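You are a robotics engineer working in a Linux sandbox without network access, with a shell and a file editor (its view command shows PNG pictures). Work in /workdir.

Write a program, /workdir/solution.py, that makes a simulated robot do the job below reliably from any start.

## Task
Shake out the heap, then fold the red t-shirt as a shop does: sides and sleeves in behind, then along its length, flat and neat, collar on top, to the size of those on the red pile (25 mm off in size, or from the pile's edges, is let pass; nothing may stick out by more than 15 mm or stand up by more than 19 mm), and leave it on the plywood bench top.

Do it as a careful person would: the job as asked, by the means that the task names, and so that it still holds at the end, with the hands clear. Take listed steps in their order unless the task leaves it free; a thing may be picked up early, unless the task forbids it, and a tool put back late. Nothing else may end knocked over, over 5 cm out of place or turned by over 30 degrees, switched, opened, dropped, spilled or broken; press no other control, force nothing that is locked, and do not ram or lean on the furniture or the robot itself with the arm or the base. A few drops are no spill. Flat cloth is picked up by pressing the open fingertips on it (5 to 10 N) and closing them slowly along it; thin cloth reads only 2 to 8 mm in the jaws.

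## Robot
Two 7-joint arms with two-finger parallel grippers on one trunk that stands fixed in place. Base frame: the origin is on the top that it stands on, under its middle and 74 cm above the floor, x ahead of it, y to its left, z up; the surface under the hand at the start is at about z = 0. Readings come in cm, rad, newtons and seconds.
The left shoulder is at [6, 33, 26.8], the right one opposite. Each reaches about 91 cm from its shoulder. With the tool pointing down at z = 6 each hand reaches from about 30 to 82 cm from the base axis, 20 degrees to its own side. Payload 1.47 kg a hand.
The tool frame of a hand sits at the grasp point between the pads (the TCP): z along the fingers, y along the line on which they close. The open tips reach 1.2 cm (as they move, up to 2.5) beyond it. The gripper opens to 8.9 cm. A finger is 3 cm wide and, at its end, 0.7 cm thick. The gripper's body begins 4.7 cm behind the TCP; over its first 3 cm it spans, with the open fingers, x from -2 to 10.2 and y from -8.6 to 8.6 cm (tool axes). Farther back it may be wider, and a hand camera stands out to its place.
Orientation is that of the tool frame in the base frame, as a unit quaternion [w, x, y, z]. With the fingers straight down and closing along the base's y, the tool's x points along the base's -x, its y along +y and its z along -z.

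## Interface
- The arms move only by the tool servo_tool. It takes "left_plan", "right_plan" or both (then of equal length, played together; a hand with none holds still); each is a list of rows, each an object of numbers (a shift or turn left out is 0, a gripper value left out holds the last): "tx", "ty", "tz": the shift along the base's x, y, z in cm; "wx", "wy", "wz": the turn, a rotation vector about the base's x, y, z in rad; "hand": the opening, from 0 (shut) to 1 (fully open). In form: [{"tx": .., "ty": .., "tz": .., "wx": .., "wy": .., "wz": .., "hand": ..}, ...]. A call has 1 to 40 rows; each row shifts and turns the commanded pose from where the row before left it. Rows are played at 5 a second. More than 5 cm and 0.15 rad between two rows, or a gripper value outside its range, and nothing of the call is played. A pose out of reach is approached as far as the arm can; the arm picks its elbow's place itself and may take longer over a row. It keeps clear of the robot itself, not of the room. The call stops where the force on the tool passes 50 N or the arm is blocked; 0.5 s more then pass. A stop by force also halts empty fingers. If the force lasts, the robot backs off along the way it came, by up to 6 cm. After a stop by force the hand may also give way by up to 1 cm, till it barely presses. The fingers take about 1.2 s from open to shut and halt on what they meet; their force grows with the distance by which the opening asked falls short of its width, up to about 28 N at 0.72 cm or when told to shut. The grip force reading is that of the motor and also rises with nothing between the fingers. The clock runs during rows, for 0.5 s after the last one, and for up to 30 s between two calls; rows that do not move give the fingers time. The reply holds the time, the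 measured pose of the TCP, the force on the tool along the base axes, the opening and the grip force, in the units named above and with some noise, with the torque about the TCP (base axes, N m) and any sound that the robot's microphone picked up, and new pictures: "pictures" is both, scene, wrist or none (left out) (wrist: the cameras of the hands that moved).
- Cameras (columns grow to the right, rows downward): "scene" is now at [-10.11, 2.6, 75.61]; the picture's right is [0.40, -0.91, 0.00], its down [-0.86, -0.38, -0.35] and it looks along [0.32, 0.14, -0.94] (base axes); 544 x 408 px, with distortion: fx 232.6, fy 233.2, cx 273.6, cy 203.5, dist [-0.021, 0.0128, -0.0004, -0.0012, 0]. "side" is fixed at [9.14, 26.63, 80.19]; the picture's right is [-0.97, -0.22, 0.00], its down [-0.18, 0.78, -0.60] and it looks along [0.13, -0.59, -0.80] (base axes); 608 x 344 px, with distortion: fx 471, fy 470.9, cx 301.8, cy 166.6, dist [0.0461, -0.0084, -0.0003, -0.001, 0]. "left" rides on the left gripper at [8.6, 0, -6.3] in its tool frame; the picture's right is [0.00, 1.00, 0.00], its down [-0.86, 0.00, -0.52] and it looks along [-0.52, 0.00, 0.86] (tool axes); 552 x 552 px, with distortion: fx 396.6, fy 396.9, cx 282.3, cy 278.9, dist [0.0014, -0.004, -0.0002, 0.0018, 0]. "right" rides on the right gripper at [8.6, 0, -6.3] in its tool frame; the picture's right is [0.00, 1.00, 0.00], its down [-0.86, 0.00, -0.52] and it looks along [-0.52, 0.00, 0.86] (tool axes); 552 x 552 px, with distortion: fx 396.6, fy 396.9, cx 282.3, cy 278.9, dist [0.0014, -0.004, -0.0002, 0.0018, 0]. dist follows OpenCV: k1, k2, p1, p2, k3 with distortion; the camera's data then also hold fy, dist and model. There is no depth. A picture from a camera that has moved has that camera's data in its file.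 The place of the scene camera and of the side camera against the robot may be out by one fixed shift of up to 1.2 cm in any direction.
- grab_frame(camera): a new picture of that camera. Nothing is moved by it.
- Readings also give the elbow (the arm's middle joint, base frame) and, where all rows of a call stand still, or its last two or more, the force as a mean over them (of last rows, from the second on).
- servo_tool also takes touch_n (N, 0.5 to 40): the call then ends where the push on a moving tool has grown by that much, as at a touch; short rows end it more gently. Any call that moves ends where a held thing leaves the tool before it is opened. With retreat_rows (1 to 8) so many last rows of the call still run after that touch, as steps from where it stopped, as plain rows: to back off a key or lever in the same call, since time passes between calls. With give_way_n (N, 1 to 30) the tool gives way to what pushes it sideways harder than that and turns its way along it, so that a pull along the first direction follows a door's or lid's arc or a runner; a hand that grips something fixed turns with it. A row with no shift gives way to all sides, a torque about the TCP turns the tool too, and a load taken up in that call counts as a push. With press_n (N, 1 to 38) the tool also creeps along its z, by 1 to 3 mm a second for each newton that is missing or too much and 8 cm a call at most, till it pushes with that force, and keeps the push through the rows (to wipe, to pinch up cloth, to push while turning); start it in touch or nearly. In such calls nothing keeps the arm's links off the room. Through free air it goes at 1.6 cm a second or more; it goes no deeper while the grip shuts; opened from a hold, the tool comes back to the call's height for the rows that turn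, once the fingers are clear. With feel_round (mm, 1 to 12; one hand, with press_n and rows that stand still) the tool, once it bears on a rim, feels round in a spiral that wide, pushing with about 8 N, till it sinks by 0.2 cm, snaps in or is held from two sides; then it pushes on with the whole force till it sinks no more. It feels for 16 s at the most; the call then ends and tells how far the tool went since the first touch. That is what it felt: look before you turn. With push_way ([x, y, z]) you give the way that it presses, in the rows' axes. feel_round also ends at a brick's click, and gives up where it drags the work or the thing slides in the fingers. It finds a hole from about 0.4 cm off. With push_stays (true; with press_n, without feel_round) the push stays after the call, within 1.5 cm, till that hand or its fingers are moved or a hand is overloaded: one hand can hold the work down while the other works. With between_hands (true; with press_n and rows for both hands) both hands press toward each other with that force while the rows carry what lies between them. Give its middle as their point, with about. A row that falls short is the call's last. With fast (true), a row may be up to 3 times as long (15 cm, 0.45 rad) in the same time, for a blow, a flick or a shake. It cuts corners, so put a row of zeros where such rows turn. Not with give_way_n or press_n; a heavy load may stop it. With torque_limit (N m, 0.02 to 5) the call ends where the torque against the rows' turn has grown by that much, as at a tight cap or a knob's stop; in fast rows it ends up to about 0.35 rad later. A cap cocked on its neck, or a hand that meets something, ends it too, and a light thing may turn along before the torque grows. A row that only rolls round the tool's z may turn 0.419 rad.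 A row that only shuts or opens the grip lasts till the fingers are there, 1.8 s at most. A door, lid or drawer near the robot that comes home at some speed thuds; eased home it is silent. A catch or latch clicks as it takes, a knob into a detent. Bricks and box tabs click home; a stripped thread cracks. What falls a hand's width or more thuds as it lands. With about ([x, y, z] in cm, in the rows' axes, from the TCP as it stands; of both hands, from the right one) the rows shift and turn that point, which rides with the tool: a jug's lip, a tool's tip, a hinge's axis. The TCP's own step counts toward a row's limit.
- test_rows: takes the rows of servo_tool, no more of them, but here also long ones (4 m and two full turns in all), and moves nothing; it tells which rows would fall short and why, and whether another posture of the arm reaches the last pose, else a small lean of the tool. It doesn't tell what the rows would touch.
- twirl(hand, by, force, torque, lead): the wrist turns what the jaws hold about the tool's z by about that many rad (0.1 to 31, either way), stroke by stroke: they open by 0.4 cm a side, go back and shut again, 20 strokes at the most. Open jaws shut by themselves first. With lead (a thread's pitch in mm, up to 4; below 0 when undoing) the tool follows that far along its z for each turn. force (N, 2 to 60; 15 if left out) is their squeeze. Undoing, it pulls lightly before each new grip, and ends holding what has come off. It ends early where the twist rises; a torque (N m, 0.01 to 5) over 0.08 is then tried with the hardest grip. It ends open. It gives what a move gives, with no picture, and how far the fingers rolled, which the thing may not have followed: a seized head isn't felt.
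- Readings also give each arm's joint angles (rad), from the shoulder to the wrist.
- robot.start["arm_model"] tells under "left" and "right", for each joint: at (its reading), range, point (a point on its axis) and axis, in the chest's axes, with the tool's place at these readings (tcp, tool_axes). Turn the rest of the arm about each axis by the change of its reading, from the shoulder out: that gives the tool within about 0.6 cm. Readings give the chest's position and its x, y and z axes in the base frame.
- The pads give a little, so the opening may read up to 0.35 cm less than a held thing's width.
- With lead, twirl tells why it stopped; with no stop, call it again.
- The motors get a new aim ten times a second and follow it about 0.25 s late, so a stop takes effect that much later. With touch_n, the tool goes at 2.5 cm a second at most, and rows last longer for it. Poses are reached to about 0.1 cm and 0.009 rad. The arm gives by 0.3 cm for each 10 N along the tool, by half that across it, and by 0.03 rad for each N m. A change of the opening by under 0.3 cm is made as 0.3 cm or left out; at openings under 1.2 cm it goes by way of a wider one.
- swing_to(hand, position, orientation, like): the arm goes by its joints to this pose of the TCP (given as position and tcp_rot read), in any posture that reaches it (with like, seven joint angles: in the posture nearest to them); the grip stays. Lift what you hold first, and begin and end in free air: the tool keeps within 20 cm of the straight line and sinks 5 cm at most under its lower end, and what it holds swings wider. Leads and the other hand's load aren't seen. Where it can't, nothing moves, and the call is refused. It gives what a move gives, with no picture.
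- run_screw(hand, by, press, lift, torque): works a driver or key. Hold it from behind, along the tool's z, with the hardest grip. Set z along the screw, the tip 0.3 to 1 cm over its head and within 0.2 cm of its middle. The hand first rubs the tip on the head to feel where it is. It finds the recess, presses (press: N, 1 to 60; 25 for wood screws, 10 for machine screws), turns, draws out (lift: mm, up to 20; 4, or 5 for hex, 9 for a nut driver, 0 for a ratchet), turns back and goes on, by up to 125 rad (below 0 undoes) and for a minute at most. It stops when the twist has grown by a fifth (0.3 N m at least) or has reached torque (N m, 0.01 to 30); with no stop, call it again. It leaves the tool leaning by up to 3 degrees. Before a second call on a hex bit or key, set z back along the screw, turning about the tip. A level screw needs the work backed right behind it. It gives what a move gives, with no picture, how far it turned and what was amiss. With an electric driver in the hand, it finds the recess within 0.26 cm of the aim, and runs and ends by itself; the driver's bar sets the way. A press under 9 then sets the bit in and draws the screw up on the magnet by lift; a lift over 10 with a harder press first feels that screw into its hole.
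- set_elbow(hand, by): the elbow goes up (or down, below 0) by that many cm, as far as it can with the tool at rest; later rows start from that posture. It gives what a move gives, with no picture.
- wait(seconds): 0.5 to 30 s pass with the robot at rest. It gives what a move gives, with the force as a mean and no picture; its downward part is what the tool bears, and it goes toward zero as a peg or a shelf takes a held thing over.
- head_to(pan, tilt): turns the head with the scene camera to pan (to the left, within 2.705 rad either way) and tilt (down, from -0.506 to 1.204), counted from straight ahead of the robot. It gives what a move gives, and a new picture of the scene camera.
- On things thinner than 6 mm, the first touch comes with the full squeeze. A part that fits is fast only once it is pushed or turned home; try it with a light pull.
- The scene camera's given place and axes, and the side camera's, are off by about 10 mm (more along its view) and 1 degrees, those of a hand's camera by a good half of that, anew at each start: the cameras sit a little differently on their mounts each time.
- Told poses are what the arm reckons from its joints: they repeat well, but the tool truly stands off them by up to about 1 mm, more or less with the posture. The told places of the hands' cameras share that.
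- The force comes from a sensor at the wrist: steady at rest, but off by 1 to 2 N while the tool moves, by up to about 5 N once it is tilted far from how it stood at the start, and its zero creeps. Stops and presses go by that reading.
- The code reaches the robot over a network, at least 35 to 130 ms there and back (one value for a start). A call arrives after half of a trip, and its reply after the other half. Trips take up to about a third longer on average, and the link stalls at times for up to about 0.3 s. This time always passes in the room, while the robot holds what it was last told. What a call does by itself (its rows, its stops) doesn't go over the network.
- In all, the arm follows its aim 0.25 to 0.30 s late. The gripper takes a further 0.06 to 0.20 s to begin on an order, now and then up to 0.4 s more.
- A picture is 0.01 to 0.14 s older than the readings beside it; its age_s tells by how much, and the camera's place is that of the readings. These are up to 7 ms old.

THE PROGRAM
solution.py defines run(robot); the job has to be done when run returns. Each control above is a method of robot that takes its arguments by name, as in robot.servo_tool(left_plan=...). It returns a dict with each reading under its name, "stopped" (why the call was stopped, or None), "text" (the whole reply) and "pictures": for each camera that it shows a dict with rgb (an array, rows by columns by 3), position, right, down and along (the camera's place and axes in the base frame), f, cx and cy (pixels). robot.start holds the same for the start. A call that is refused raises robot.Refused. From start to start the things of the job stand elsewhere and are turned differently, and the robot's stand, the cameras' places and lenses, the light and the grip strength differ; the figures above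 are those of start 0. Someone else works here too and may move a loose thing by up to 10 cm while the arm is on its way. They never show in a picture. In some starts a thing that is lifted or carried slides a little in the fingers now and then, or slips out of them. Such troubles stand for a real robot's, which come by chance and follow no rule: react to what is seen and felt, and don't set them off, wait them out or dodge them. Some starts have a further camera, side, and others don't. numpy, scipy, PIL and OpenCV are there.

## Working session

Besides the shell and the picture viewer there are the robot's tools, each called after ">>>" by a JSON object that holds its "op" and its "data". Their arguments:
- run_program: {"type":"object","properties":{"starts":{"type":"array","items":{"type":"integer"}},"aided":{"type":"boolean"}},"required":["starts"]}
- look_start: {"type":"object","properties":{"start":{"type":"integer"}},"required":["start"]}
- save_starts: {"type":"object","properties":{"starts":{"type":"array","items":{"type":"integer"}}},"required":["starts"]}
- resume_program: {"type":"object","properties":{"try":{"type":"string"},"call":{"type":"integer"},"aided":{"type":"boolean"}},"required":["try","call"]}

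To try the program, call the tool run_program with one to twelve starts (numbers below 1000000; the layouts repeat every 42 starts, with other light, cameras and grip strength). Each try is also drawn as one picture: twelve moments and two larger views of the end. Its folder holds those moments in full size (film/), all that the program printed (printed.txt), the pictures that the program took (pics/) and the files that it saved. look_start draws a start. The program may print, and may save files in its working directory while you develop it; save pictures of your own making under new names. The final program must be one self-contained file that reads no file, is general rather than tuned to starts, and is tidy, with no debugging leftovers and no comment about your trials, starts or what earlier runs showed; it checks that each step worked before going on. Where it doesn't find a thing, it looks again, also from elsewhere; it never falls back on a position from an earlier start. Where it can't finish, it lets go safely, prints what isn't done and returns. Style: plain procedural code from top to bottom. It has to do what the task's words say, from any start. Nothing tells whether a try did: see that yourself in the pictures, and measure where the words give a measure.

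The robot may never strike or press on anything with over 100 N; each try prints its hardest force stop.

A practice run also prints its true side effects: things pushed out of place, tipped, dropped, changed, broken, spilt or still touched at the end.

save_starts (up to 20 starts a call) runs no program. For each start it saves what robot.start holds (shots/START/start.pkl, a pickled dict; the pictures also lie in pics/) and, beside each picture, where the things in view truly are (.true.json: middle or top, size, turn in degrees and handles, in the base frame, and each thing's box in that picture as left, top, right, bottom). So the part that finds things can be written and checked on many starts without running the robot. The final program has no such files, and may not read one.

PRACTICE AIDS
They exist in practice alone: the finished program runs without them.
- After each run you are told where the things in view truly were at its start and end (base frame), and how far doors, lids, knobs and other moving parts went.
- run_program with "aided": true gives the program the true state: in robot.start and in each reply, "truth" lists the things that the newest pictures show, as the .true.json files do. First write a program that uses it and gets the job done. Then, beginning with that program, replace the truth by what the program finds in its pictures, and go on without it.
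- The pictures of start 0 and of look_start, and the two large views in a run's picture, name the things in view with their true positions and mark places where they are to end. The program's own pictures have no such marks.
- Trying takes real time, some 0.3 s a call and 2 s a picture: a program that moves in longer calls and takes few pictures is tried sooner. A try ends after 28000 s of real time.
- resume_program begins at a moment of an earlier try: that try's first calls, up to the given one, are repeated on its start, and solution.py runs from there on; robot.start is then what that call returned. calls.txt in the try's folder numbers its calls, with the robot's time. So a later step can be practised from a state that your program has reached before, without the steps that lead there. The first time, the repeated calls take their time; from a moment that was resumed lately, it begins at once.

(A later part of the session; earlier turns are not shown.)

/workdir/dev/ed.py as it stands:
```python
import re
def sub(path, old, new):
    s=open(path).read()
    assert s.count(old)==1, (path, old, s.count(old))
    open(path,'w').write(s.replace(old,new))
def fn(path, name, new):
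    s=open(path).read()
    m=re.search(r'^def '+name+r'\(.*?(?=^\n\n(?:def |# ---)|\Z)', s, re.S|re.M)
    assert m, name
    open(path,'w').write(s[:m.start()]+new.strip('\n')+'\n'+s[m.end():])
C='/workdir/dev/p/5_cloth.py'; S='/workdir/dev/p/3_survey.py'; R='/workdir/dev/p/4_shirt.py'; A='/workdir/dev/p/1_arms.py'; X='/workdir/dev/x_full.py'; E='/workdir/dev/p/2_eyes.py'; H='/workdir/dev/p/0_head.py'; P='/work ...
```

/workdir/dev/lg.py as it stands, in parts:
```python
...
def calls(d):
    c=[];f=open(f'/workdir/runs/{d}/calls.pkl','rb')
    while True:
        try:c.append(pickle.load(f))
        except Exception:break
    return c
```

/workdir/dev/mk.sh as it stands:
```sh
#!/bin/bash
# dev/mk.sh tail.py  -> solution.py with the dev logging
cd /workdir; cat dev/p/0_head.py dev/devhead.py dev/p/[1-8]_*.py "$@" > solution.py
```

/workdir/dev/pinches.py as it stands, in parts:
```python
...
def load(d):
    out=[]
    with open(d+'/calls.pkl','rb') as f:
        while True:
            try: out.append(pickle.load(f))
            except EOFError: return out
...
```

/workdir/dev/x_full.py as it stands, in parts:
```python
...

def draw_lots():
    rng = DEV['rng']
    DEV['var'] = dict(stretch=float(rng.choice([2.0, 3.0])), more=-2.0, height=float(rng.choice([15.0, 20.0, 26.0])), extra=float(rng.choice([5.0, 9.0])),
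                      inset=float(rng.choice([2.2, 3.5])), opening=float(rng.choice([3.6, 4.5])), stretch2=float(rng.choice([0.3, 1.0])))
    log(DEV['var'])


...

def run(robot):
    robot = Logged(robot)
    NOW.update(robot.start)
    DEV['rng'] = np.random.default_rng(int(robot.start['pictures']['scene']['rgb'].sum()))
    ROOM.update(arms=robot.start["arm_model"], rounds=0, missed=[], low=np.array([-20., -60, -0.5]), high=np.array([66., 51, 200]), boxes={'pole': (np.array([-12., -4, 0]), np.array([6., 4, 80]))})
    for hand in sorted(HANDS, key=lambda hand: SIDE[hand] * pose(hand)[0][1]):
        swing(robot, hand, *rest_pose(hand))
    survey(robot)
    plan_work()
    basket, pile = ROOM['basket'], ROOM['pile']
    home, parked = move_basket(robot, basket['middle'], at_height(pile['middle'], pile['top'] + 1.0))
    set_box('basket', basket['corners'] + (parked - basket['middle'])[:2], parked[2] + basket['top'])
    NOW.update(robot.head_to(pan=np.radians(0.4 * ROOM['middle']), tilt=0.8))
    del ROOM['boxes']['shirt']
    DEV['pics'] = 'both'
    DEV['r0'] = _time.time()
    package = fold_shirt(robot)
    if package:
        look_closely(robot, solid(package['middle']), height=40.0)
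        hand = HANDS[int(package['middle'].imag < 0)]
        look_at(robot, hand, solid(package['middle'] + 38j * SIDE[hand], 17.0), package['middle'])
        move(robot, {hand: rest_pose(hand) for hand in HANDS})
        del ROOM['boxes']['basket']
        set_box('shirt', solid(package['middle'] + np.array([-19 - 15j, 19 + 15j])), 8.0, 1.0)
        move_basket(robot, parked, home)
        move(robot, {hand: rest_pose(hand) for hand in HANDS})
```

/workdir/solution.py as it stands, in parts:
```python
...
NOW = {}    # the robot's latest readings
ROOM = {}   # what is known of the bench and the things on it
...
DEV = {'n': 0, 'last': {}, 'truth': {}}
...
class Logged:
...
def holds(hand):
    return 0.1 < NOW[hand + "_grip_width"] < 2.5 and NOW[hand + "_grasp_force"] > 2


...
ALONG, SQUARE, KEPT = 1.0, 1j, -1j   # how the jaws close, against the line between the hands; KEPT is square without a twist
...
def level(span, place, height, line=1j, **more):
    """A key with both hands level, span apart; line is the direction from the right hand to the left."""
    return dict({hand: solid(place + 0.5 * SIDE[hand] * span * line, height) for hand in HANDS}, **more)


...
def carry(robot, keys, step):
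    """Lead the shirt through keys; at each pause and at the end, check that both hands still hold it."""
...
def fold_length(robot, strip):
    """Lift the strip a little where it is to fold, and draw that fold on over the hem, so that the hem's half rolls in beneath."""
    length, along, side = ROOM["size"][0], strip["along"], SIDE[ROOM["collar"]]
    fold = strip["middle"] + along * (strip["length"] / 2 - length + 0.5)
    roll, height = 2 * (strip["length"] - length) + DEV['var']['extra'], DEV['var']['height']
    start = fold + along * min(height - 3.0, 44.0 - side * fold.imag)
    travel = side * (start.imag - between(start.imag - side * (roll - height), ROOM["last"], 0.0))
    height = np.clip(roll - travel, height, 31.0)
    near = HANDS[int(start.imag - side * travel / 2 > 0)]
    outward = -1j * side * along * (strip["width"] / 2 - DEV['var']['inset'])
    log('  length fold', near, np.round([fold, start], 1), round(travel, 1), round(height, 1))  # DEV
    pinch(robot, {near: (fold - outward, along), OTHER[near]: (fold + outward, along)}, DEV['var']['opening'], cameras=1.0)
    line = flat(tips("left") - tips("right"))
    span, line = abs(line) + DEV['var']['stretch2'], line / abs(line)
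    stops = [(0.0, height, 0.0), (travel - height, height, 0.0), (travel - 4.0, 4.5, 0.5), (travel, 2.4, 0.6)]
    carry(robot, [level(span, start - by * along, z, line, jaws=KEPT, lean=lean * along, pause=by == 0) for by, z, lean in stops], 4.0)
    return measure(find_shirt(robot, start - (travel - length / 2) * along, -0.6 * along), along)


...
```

```bash
cd /workdir; cat > dev/res.sh <<'EOF'
#!/bin/bash
# dev/res.sh RUN_startS CALL_FOR_ROOM 'python body' : builds a resume program
cd /workdir; python3 - "$@" <<'PY'
import sys,pickle,base64,re,textwrap
run,n,body=sys.argv[1],int(sys.argv[2]),sys.argv[3]
with open(f'/workdir/runs/{run}/calls.pkl','rb') as f:
    while True:
        r=pickle.load(f)
        if r['n']>=n and r['ROOM']: break
s=open('/workdir/dev/x_full.py').read()
s=s[:s.index('def run(robot)')]+f'''def run(robot):
    import base64
    robot = Logged(robot)
    NOW.update(robot.start)
    ROOM.update(_pickle.loads(base64.b64decode({base64.b64encode(pickle.dumps(r['ROOM']))!r})))
    DEV['pics'] = 'none'; DEV['r0'] = _time.time(); DEV['rng'] = np.random.default_rng(1); DEV['var'] = V = dict(BASE)
'''+textwrap.indent(body,'    ')+'\n'
open('/tmp/x_res.py','w').write(s)
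PY
dev/mk.sh /tmp/x_res.py; python3 -m py_compile solution.py
EOF
chmod +x dev/res.sh; python3 - <<'EOF'
exec(open('dev/ed.py').read())
sub(X,'def draw_lots():',"BASE = dict(stretch=2.0, more=-0.3, height=31.0, extra=6.0, inset=2.2, opening=3.6, stretch2=1.0, speed=5.0, shift=3.0, pause=False)\n\n\ndef draw_lots():")
sub(A,'NOW[hand + "_grasp_force"] > 2','NOW[hand + "_grasp_force"] > 0.8')
sub(C,'''min(height - 3.0, 44.0 - side * fold.imag)''','''min(height - DEV['var']['shift'], 44.0 - side * fold.imag)''')
sub(C,'height = np.clip(roll - travel, height, 31.0)','height = np.clip(roll - travel, height, 34.0)')
sub(C,'''    stops = [(0.0, height, 0.0), (travel - height, height, 0.0), (travel - 4.0, 4.5, 0.5), (travel, 2.4, 0.6)]
    carry(robot, [level(span, start - by * along, z, line, jaws=KEPT, lean=lean * along, pause=by == 0) for by, z, lean in stops], 4.0)''',
'''    stops = [(0.0, height, 0.0), (travel - height + 3.0, height - 3.0, 0.0), (travel - 4.0, 4.5, 0.5), (travel, 2.4, 0.6)]
    carry(robot, [level(span, start - by * along, z, line, jaws=KEPT, lean=lean * along, pause=by == 0 and DEV['var']['pause']) for by, z, lean in stops], DEV['var']['speed'])''')
EOF
dev/res.sh 017_start2 60 "fold_length(robot, fold_sides(robot, ROOM['cut']))"; sed -n '54,57p' runs/017_start2/calls.txt | cut -c1-100; grep '^#5[3-5] ' runs/017_start2/log.txt
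```

```text
54 168.2 s servo_tool
55 172.1 s servo_tool
56 175.6 s servo_tool
57 180.6 s servo_tool
#53 [ 2421 cpu 8.8] 166.2 12rows look_down<find_shirt<spread   
#54 [ 2425 cpu 8.9] 168.2 6rows look_at<neck_seam<fold_shirt   
#55 [ 2450 cpu 8.9] 172.1 12rows pinch<lift_by_fold<fold_sides   
```

>>> {"op": "resume_program", "data": {"try": "017_start2", "call": 54, "aided": true}}

```text
start 2: the program ran to its end; ended at 211 s after 10 calls; force stops 0; side effects: shirt basket was pushed out of place; picture: runs/018_start2/film.png
truly, at the start (base frame, cm): plywood bench top top [34.0, -27.0, 0.0], turned -90.0 degrees; red t-shirt middle [19.4, -11.6, 4.6], its own corners (two of the hem, then the upper outer ends) [[29.2, -15.9, 0.2], [26.0, -14.0, 0.2], [29.0, -7.7, 3.0], [28.9, -9.0, 0.4]], the middle of its top edge [13.5, -9.5, 7.9], 12% lying open; washing basket middle [33.4, 15.3, 4.3], turned 176.0 degrees; folded red t-shirt middle [16.5, -68.6, 3.7], turned -83.0 degrees; folded red t-shirt middle [18.0, -67.3, 1.7], turned -86.0 degrees; shirt board middle [17.2, -68.1, 0.4], turned -84.0 degrees
truly, at the end (base frame, cm): plywood bench top top [34.0, -27.0, 0.0], turned -90.0 degrees; red t-shirt middle [42.4, -20.2, 1.1], its own corners (two of the hem, then the upper outer ends) [[25.7, -7.6, 1.2], [59.8, -7.4, 0.2], [47.9, -7.5, 0.5], [41.0, -10.4, 0.6]], the middle of its top edge [41.5, -2.1, 0.2], 36% lying open
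```

```bash
cd /workdir; export OPENBLAS_NUM_THREADS=1; grep -E '^#|measured|  T|length fold' runs/018_start2/log.txt | cut -c1-260; COLS=3 STEP=0.15 python3 dev/tops.py 018 '2:@look_down'
```

```text
#0 [    0 cpu 0.8] 168.2 start   
    T [[32.4, -39.0, 0.9], [54.5, -31.3, 1.7], [46.6, 21.4, 1.4], [23.1, 11.6, 0.1]] neck [51.6, 27.1, 0.2] open 0.69 top 4.9 box  
#1 [    8 cpu 0.9] 172.1 12rows pinch<lift_by_fold<fold_sides   
#2 [   29 cpu 0.9] 175.4 4rows pinch<lift_by_fold<fold_sides   
#3 [   66 cpu 1.2] 180.4 20rows carry<fold_sides   
#4 [   88 cpu 1.2] 183.8 10rows carry<fold_sides   
#5 [  107 cpu 1.3] 186.7 11rows carry<fold_sides   
#6 [  121 cpu 1.3] 190.6 12rows look_down<find_shirt<fold_sides   
    T [[33.7, -35.3, 0.2], [46.2, -32.0, 0.1], [36.5, 20.0, 0.1], [47.8, 19.3, 0.5]] neck [39.6, 32.4, 0.2] open 0.53 top 2.4 box [[26.9, 30.7, 1.3], [26.7, -35.1, 1.2], [55.3, -32.7, 0.4], [54.2, 32.0, 0.6]] 
  measured [67.7 27.7  1.2] turn 89.9 spreads [[-1.6, -0.7, 1.1, 1.7], [-0.5, -0.3, 0.8, 1.0], [-0.2, -0.2, 0.7, 1.2], [-0.6, -0.2, 0.2, 0.6]]
  length fold left [41.1 -2.3j 41.1+25.7j] 62.9 31.0
#7 [  131 cpu 1.4] 194.0 9rows pinch<fold_length   
#8 [  193 cpu 1.5] 200.2 4rows pinch<fold_length   
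#9 [  246 cpu 1.7] 206.5 26rows carry<fold_length   
#10 [  263 cpu 1.8] 211.3 16rows look_down<find_shirt<fold_length   
    T [[25.7, -7.6, 1.2], [59.8, -7.4, 0.2], [47.9, -7.5, 0.5], [41.0, -10.4, 0.6]] neck [41.5, -2.1, 0.2] open 0.36 top 3.8 box [[23.6, -6.2, 1.8], [29.0, -37.6, 2.5], [55.7, -36.9, 2.0], [63.0, -6.3, 2.1]] 
  measured [37.3 36.2  2.7] turn 88.0 spreads [[-3.1, -2.2, 1.1, 1.8], [-2.0, -1.2, 1.4, 1.7], [-5.3, -4.3, 1.1, 1.6], [-3.1, -2.6, 2.2, 2.7]]
```

View /workdir/dev/t.png

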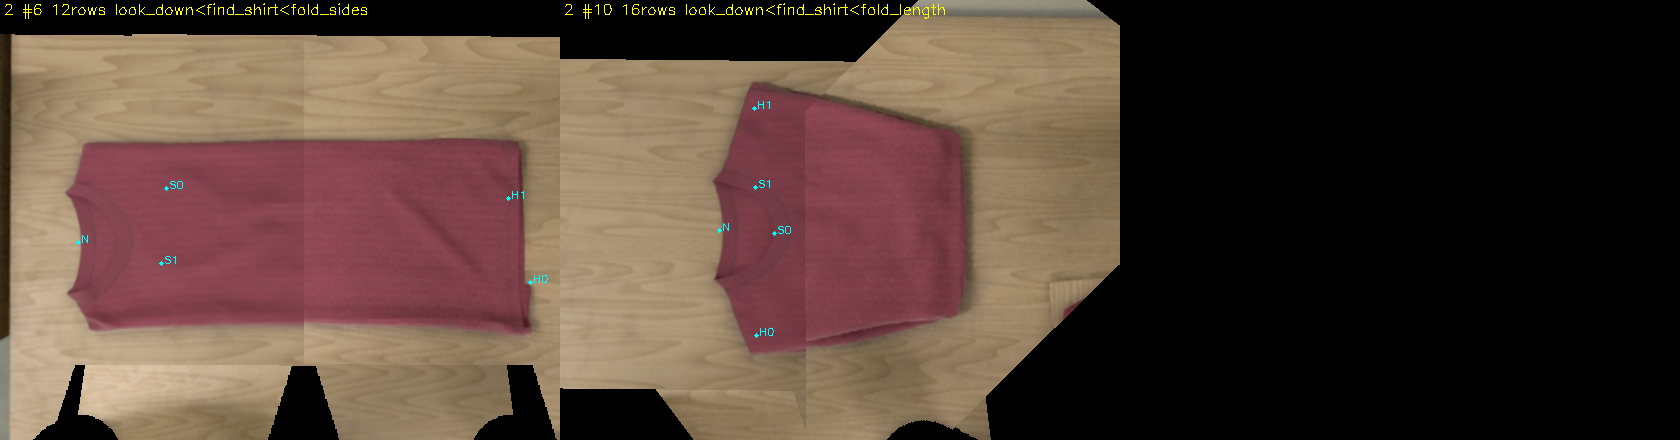

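```bash
cd /workdir; ls; ls dev dev/p; wc -l dev/p/* dev/x_full.py; cat dev/mk.sh dev/res.sh; cat dev/p/0_head* dev/p/1_arms*
```

```text
__pycache__
dev
pics
runs
shots
solution.py
start0
dev:
base.py
brief.py
col.py
corners.py
cuts.py
devhead.py
e1.py
e2.py
e3.py
ed.py
f1.py
f2.py
f3.py
f4.py
fit.py
fitnull.py
gaps.py
hang.py
k1.py
kin.py
lg.py
lib0.py
lib1.py
looks.py
mk.sh
mm.sh
mock.py
mock0.py
mont.py
old2_4_cloth.py
old_4_cloth.py
p
p_015
p_016
patch_full.py
patch_survey.py
pinches.py
replay.py
res.sh
scenes0.png
scenes16.png
scenes32.png
sol_012.py
summ.py
t.png
t1.py
t_a.png
tops.py
x_full.py
x_pinch.py
x_survey.py

dev/p:
0_head.py
1_arms.py
2_eyes.py
3_survey.py
4_shirt.py
5_cloth.py
   50 dev/p/0_head.py
  272 dev/p/1_arms.py
  123 dev/p/2_eyes.py
  199 dev/p/3_survey.py
  170 dev/p/4_shirt.py
  330 dev/p/5_cloth.py
   73 dev/x_full.py
 1217 total
#!/bin/bash
# dev/mk.sh tail.py  -> solution.py with the dev logging
cd /workdir; cat dev/p/0_head.py dev/devhead.py dev/p/[1-8]_*.py "$@" > solution.py
#!/bin/bash
# dev/res.sh RUN_startS CALL_FOR_ROOM 'python body' : builds a resume program
cd /workdir; python3 - "$@" <<'PY'
import sys,pickle,base64,re,textwrap
run,n,body=sys.argv[1],int(sys.argv[2]),sys.argv[3]
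with open(f'/workdir/runs/{run}/calls.pkl','rb') as f:
    while True:
        r=pickle.load(f)
        if r['n']>=n and r['ROOM']: break
s=open('/workdir/dev/x_full.py').read()
s=s[:s.index('def run(robot)')]+f'''def run(robot):
    import base64
    robot = Logged(robot)
    NOW.update(robot.start)
    ROOM.update(_pickle.loads(base64.b64decode({base64.b64encode(pickle.dumps(r['ROOM']))!r})))
    DEV['pics'] = 'none'; DEV['r0'] = _time.time(); DEV['rng'] = np.random.default_rng(1); DEV['var'] = V = dict(BASE)
'''+textwrap.indent(body,'    ')+'\n'
open('/tmp/x_res.py','w').write(s)
PY
dev/mk.sh /tmp/x_res.py; python3 -m py_compile solution.py
"""Shake out the red t-shirt and fold it to the size of the shirts on the red pile.

Lengths are in cm, places in the base frame.
"""
from itertools import product

import cv2
import numpy as np
from scipy.spatial.transform import Rotation

HANDS = ("left", "right")
SIDE = {"left": 1, "right": -1}
OTHER = {"left": "right", "right": "left"}
UP = np.array([0.0, 0.0, 1.0])
FULL_OPENING = 8.88
LENGTH = 68.7    # of the t-shirt
NEAREST = 19.0   # how close to the trunk the hands can hold it up

NOW = {}    # the robot's latest readings
ROOM = {}   # what is known of the bench and the things on it


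class Mishap(Exception):
    """A step did not work; the text says how."""


def unit(v):
    return v / (np.linalg.norm(v, axis=-1, keepdims=True) + 1e-9)


def dot(a, b):
    return (a * b).sum(-1)


def over(v):
    return np.maximum(v, 0.0)


def angle(a, b):
    return np.degrees(np.arccos(np.clip(dot(unit(np.asarray(a, float)), unit(np.asarray(b, float))), -1, 1)))


def between(value, limits, margin):
    """The value nearest to the given one that keeps a margin from both limits, or else their middle."""
    return float(np.clip(value, min(limits[0] + margin, np.mean(limits)), max(limits[1] - margin, np.mean(limits))))


def at_height(p, z):
    return np.array([p[0], p[1], z], float)


# ---------------------------------------------------------------- choosing poses

def tool_axes(yaw, tilt, roll):
    """The fingers lean by tilt toward the heading yaw; at roll 0 the camera is on that side."""
    angles = np.stack(np.broadcast_arrays(yaw, 180.0 - tilt, roll + 180.0), -1).reshape(-1, 3)
    return Rotation.from_euler("ZYZ", angles, degrees=True).as_matrix()


AXES = np.concatenate([tool_axes(np.arange(0, 360, 10), 0, 0),
                       tool_axes(*np.meshgrid(np.arange(0, 360, 15), np.r_[20, 13:105:13], np.arange(0, 360, 30)))])
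CAMERA_SIDE, JAW_LINE, FINGERS = AXES[:, :, 0], AXES[:, :, 1], AXES[:, :, 2]
HAND_BALLS = np.array([[0, 0, -24.6], [0, 0, -18], [0, 0, -12], [-6, 0, -11], [10, 0, -8], [0, 4, -6], [0, -4, -6], [0, 0, -0.5]])
BALL_RADII = np.array([7.0, 7.5, 9.5, 7.5, 6.5, 6.0, 5.5, 5.0, 5.0, 3.0, 3.5, 3.0, 3.0, 1.5])


def shoulder_of(hand):
    return np.array([6.0, 33.0 * SIDE[hand], 26.8])


def arm_balls(hand, elbow, wrist, p, R):
    """The middles of balls that cover an arm, from the shoulder to the fingers."""
    upper = [shoulder_of(hand) + t * (elbow - shoulder_of(hand)) for t in (0.3, 0.65, 1)]
    lower = [elbow + t * (wrist - elbow) for t in (0.35, 0.7, 1)]
    return np.concatenate([np.stack(upper + lower, -2), p[..., None, :] + HAND_BALLS @ np.swapaxes(R, -1, -2)], -2)


def into_walls(balls):
    radii = BALL_RADII[:, None]
    return (over(ROOM["low"] + radii - balls) + over(balls + radii - ROOM["high"])).max((-1, -2))


def into_things(balls):
    return sum(over(BALL_RADII - np.linalg.norm(over(low - balls) + over(balls - high), axis=-1))[..., 3:].max(-1)
               for low, high in ROOM["boxes"].values())


def into_each_other(balls, others):
    squares = dot(balls, balls)[..., None] - 2 * balls @ np.swapaxes(others, -1, -2) + dot(others, others)[..., None, :]
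    gaps = np.sqrt(over(squares)) - BALL_RADII[:, None] - BALL_RADII
    return over(2.0 - gaps.min((-1, -2)))


def posture(hand, p, R):
    """For tool poses, with the elbow up: the arm's balls, the span from shoulder to wrist and the joint angles."""
    upper_arm, forearm = 29.77, 35.12
    along = R[..., 2]
    reach = p - 24.65 * along - shoulder_of(hand)
    fore, offset = unit(p - shoulder_of(hand)) - 0.5 * UP, 0.0
    for _ in range(8):
        offset = unit(offset + 2.0 * unit(fore - dot(fore, along)[..., None] * along))
        wrist = reach - 7.6 * offset
        span = np.linalg.norm(wrist, axis=-1)
        out = unit(wrist * [1, 1, 0])
        s = np.clip(span, 8.0, upper_arm + forearm - 0.04)
        rise = np.arcsin(wrist[..., 2] / span) + np.arccos((upper_arm ** 2 + s * s - forearm ** 2) / (2 * upper_arm * s))
        pitch = rise - np.arccos((s * s - upper_arm ** 2 - forearm ** 2) / (2 * upper_arm * forearm)) - 0.2225
        fore = np.cos(pitch)[..., None] * out + np.sin(pitch)[..., None] * UP
    elbow = upper_arm * (np.cos(rise)[..., None] * out + np.sin(rise)[..., None] * UP)
    hinge, across = np.cross(along, offset), np.cross(out, UP)
    sense = -SIDE[hand]
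    joints = np.stack([sense * np.arctan2(out[..., 1], out[..., 0]), 1.3935 - rise, 0 * rise, rise - pitch + 0.1775,
                       sense * np.arctan2(dot(np.cross(across, hinge), fore), dot(across, hinge)),
                       np.arccos(np.clip(dot(fore, along), -1, 1)),
                       sense * np.arctan2(dot(np.cross(offset, R[..., 0]), along), dot(offset, R[..., 0]))], -1)
    return arm_balls(hand, shoulder_of(hand) + elbow, shoulder_of(hand) + wrist, p, R), span, joints


def strain(hand, p, R):
    """How far tool poses go beyond the arm's easy range or into the room and its things; with their balls and joint angles."""
    balls, span, joints = posture(hand, p, R)
    cost = into_walls(balls) + into_things(balls) + 0.1 * over(span - 57.0) + 2 * over(span - 62.5) + over(21.0 - span)
    cost += 0.3 * over(-3.0 - balls[..., 2, 0]) + 0.2 * over(24.0 - np.linalg.norm((balls[..., 5, :] - shoulder_of(hand))[..., :2], axis=-1))
    cost += 10 * (over(abs(joints[..., [0, 4, 6]]) - [2.2, 2.0, 2.5]).sum(-1) + over(abs(joints[..., 5] - 1.45) - 0.9))
    return cost, balls, joints


def options_at(hand, point, dislike, offset, count):
    """The best poses that bring the tool's point offset to point. dislike rates each of AXES, in degrees."""
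    allowed = dislike < dislike.min() + 90
    R = AXES[allowed]
    p = np.asarray(point, float) - R @ np.asarray(offset, float)
    cost, balls, joints = strain(hand, p, R)
    cost = dislike[allowed] + 25 * cost + 3 * abs(joints[:, 6])
    best = np.argsort(cost)[:count]
    return {"p": p[best], "R": R[best], "cost": cost[best], "balls": balls[best], "joints": joints[best]}


def easiest_way(hand, stations, others, effort):
    """Which of the options to take at each station, for little strain and little joint travel, clear of the other arm."""
    before, total, links = posture(hand, *pose(hand))[2][None], np.zeros(1), []
    before[0, 6] = NOW[hand + "_joint angles"][6]
    for station, other in zip(stations, others):
        joints = station["joints"]
        costs = total + effort * (dot(joints, joints)[:, None] - 2 * joints @ before.T + dot(before, before))
        links.append(costs.argmin(1))
        before, total = joints, costs.min(1) + station["cost"] + (0 if other is None else 25 * into_each_other(station["balls"], other))
    picks = [total.argmin()]
    for link in links[:0:-1]:
        picks.insert(0, link[picks[0]])
    return picks


def choose_poses(ways, dislikes, offset=(0, 0, 0), effort=3.0):
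    """Legs that lead a point of each tool through the points of its way. dislikes holds, by hand, a rating for each point."""
    stations = {hand: [options_at(hand, *at, offset, 300) for at in zip(ways[hand], dislikes[hand])] for hand in ways}
    count = len(next(iter(ways.values())))
    balls = {hand: [None if hand in ways else posture(hand, *pose(hand))[0]] * count for hand in HANDS}
    legs = [{} for _ in range(count)]
    for hand in (list(ways) * 2)[:2 * len(ways) - 1]:
        for k, pick in enumerate(easiest_way(hand, stations[hand], balls[OTHER[hand]], effort)):
            legs[k][hand], balls[hand][k] = (stations[hand][k]["p"][pick], stations[hand][k]["R"][pick]), stations[hand][k]["balls"][pick]
    return legs


def choose_pose(hand, point, dislike, offset=(0, 0, 0)):
    station = options_at(hand, point, dislike, offset, 100)
    pick = easiest_way(hand, [station], [None], 3.0)[0]
    return station["p"][pick], station["R"][pick]


def off_line(directions, line):
    return 90 - abs(90 - angle(directions, line))


def easy_pose(hand, point):
    """A pose with the fingers as far down as is easy and the camera on the side away from the shoulder."""
    out = unit((np.asarray(point) - shoulder_of(hand)) * [1, 1, 0])
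    return choose_pose(hand, point, 0.5 * angle(FINGERS, -UP) + off_line(JAW_LINE, np.cross(out, UP)))


def rest_pose(hand):
    return easy_pose(hand, (43.0, 31.0 * SIDE[hand], 34.0))


# ---------------------------------------------------------------- moving

DETOURS = np.array([[0, 0, 0], [6, 0, 0], [13, 0, 0], [-7, 0, 0], [0, 0, 10], [4, 10, 0], [4, -10, 0]], float)


def pose(hand):
    w, x, y, z = NOW[hand + "_tcp_rot"]
    return np.array(NOW[hand + "_position"], float), Rotation.from_quat([x, y, z, w]).as_matrix()


def shifted(hand, by):
    p, R = pose(hand)
    return p + by, R


def holds(hand):
    return 0.1 < NOW[hand + "_grip_width"] < 2.5 and NOW[hand + "_grasp_force"] > 0.8


def turn_about(axis, angles):
    K = np.cross(np.eye(3), axis)
    return np.eye(3) + np.sin(angles)[..., None, None] * K + (1 - np.cos(angles))[..., None, None] * (K @ K)


def chain(hand, joints):
    """For rows of joint angles: the tool's pose, and a point on each joint's axis and that axis."""
    model = ROOM["arms"][hand]
    R, t = np.eye(3), np.zeros((len(joints), 3)) + NOW["chest position"]
    points, axes = [], []
    for point, axis, change in zip(np.array(model["point"]), unit(np.array(model["axis"])), (joints - model["at"]).T):
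        points.append(t + R @ point)
        R = R @ turn_about(axis, change)
        axes.append(R @ axis)
        t = points[-1] - R @ point
    return t + R @ np.array(model["tcp"]), R @ np.transpose(model["tool_axes"]), np.stack(points, 1), np.stack(axes, 1)


def rehearse(hand, joints, p, R):
    """Follow paths as the arm's servo does. Gives, along each, the joint angles, the balls and the shortfall."""
    joints = np.tile(joints, (len(p), 1))
    low, high = np.transpose(ROOM["arms"][hand]["range"])
    trace = []
    for k in range(p.shape[1]):
        for _ in range(2):
            tcp, axes_now, points, axes = chain(hand, joints)
            error = np.c_[p[:, k] - tcp, 15 * np.cross(axes_now, R[:, k], axis=1).sum(-1)]
            J = np.concatenate([np.cross(axes, tcp[:, None] - points), 30 * axes], -1)
            step = J @ np.linalg.solve(J.swapaxes(1, 2) @ J + np.eye(6), error[..., None])
            joints = np.clip(joints + np.clip(step[..., 0], -0.4, 0.4), low + 0.1, high - 0.03)
        trace.append((joints, arm_balls(hand, points[:, 3], points[:, 5], p[:, k], R[:, k]), np.linalg.norm(error, axis=1)))
    return [np.stack(item, 1) for item in zip(*trace)]


def route(start, goal, detour, long_way, n):
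    """n + 1 poses from start to goal, bent aside by detour, the tool rolling the short or the long way round."""
    t = np.linspace(0, 1, n + 1)
    p = start[0] + np.outer(t, goal[0] - start[0]) + np.outer(4 * t * (1 - t), detour)
    fingers = start[1][:, 2], goal[1][:, 2]
    leaning = turn_about(unit(np.cross(*fingers)), t * np.radians(angle(*fingers))) @ start[1]
    rest = leaning[-1].T @ goal[1]
    roll = np.arctan2(rest[1, 0], rest[0, 0])
    return p, leaning @ turn_about(UP, t * (roll - long_way * np.copysign(2 * np.pi, roll)))


def row_count(way, step):
    p, R = way
    turn = np.sqrt(((R[1:] - R[:-1]) ** 2).sum((1, 2)) / 2).max() * (len(p) - 1)
    return int(np.ceil(max(np.linalg.norm(np.diff(p, axis=0), axis=1).max() * (len(p) - 1) / step, turn / 0.33, 0.01) - 1e-6))


def plan_leg(at, joints, leg):
    """The rows of one leg for both hands. at and joints, the state before it, are brought up to date."""
    goal = {hand: leg.get(hand, at[hand]) for hand in HANDS}
    ways, traces, costs = {}, {}, {}
    for hand in HANDS:
        free = hand in leg and "step" not in leg
        rolls = (0, 1) if dot(at[hand][1][:, 0], goal[hand][1][:, 0]) < 0.5 else (0,)
        ways[hand] = [(detour, long_way) for detour in DETOURS[:None if free else 1] for long_way in rolls]
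    n = 1 + max(row_count(route(at[hand], goal[hand], *ways[hand][-1], 12), 7.0) for hand in HANDS)
    for hand in HANDS:
        p, R = map(np.array, zip(*[route(at[hand], goal[hand], *way, n) for way in ways[hand]]))
        traces[hand] = _, balls, short = rehearse(hand, joints[hand], p[:, 1:], R[:, 1:])
        trouble = 3 * into_walls(balls) + into_things(balls) + over(short - 1.0) + 0.3 * over(-6.0 - balls[..., 2, 0])
        costs[hand] = trouble.sum(1) + [0.06 * np.linalg.norm(detour) + long_way for detour, long_way in ways[hand]]
    clash = into_each_other(traces["left"][1][:, None], traces["right"][1][None]).sum(-1)
    total = costs["left"][:, None] + costs["right"] + clash
    best = dict(zip(HANDS, np.unravel_index(total.argmin(), total.shape)))
    n = max([leg.get("rows", 1)] + [row_count(route(at[hand], goal[hand], *ways[hand][best[hand]], 12), leg.get("step", 9.0)) for hand in HANDS])
    rows = {}
    for hand in HANDS:
        depth = into_walls(traces[hand][1][best[hand]])
        log_plan(hand, depth, traces[hand][2][best[hand]], traces[hand][1][best[hand]], clash[best['left'], best['right']], ways[hand][best[hand]])  # DEV
        if depth.max() > max(3.0, depth[0] + 0.5):
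            raise Mishap(f"the {hand} arm has no room")
        p, R = route(at[hand], goal[hand], *ways[hand][best[hand]], n)
        steps = np.c_[np.diff(p, axis=0), Rotation.from_matrix(R[1:] @ R[:-1].swapaxes(1, 2)).as_rotvec()]
        rows[hand] = [dict(zip(("tx", "ty", "tz", "wx", "wy", "wz"), step)) for step in steps.tolist()]
        if hand in leg.get("open", {}):
            rows[hand][0]["hand"] = float(leg["open"][hand] / FULL_OPENING)
        at[hand], joints[hand] = goal[hand], traces[hand][0][best[hand], -1]
    return rows


def swing(robot, hand, p, R):
    """Swing an arm to a pose, into the posture with the elbow up and the wrist unwound."""
    x, y, z, w = Rotation.from_matrix(R).as_quat().tolist()
    NOW.update(robot.swing_to(hand=hand, position=p.tolist(), orientation=[w, x, y, z], like=posture(hand, p, R)[2].tolist()))


def move(robot, *legs, pictures="none", **options):
    """Play legs one after the other and return the new pictures.

    A leg holds a pose under each moving hand's name. It may hold "open" (the opening, by hand), "rows" (their least
    number) and "step" (cm a row; such a leg is kept straight).
    """
    for hand in HANDS:
        if abs(NOW[hand + "_joint angles"][2]) > 1.5 and pose(hand)[0][2] > 20 and not holds(hand):
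            swing(robot, hand, *pose(hand))
        sag = posture(hand, *pose(hand))[0][2] - NOW[hand + "_elbow"]
        if np.linalg.norm(sag) > 11.0 and sag[2] > 1.5:
            NOW.update(robot.set_elbow(hand=hand, by=float(sag[2])))
    at = {hand: pose(hand) for hand in HANDS}
    joints = {hand: np.array(NOW[hand + "_joint angles"]) for hand in HANDS}
    plans = {hand: [] for hand in HANDS if any(hand in leg or hand in leg.get("open", {}) for leg in legs)}
    for leg in legs:
        rows = plan_leg(at, joints, leg)
        for hand in plans:
            plans[hand] += rows[hand]
    count = max(map(len, plans.values()))
    for first in range(0, count, 40):
        part = {hand + "_plan": rows[first:first + 40] for hand, rows in plans.items()}
        fast = any(np.linalg.norm([row["tx"], row["ty"], row["tz"]]) > 4.99
                   or np.linalg.norm([row["wx"], row["wy"], row["wz"]]) > 0.149 for rows in part.values() for row in rows)
        NOW.update(robot.servo_tool(**part, **options, fast=fast, pictures=pictures if first + 40 >= count else "none"))
        if NOW["stopped"] and not ("touch_n" in options and "as much as was asked" in NOW["stopped"]):
            raise Mishap("a move " + NOW["stopped"].split(";")[0])
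    return {name: dict(picture, name=name, readings=dict(NOW, pictures=None)) for name, picture in NOW["pictures"].items()}
```

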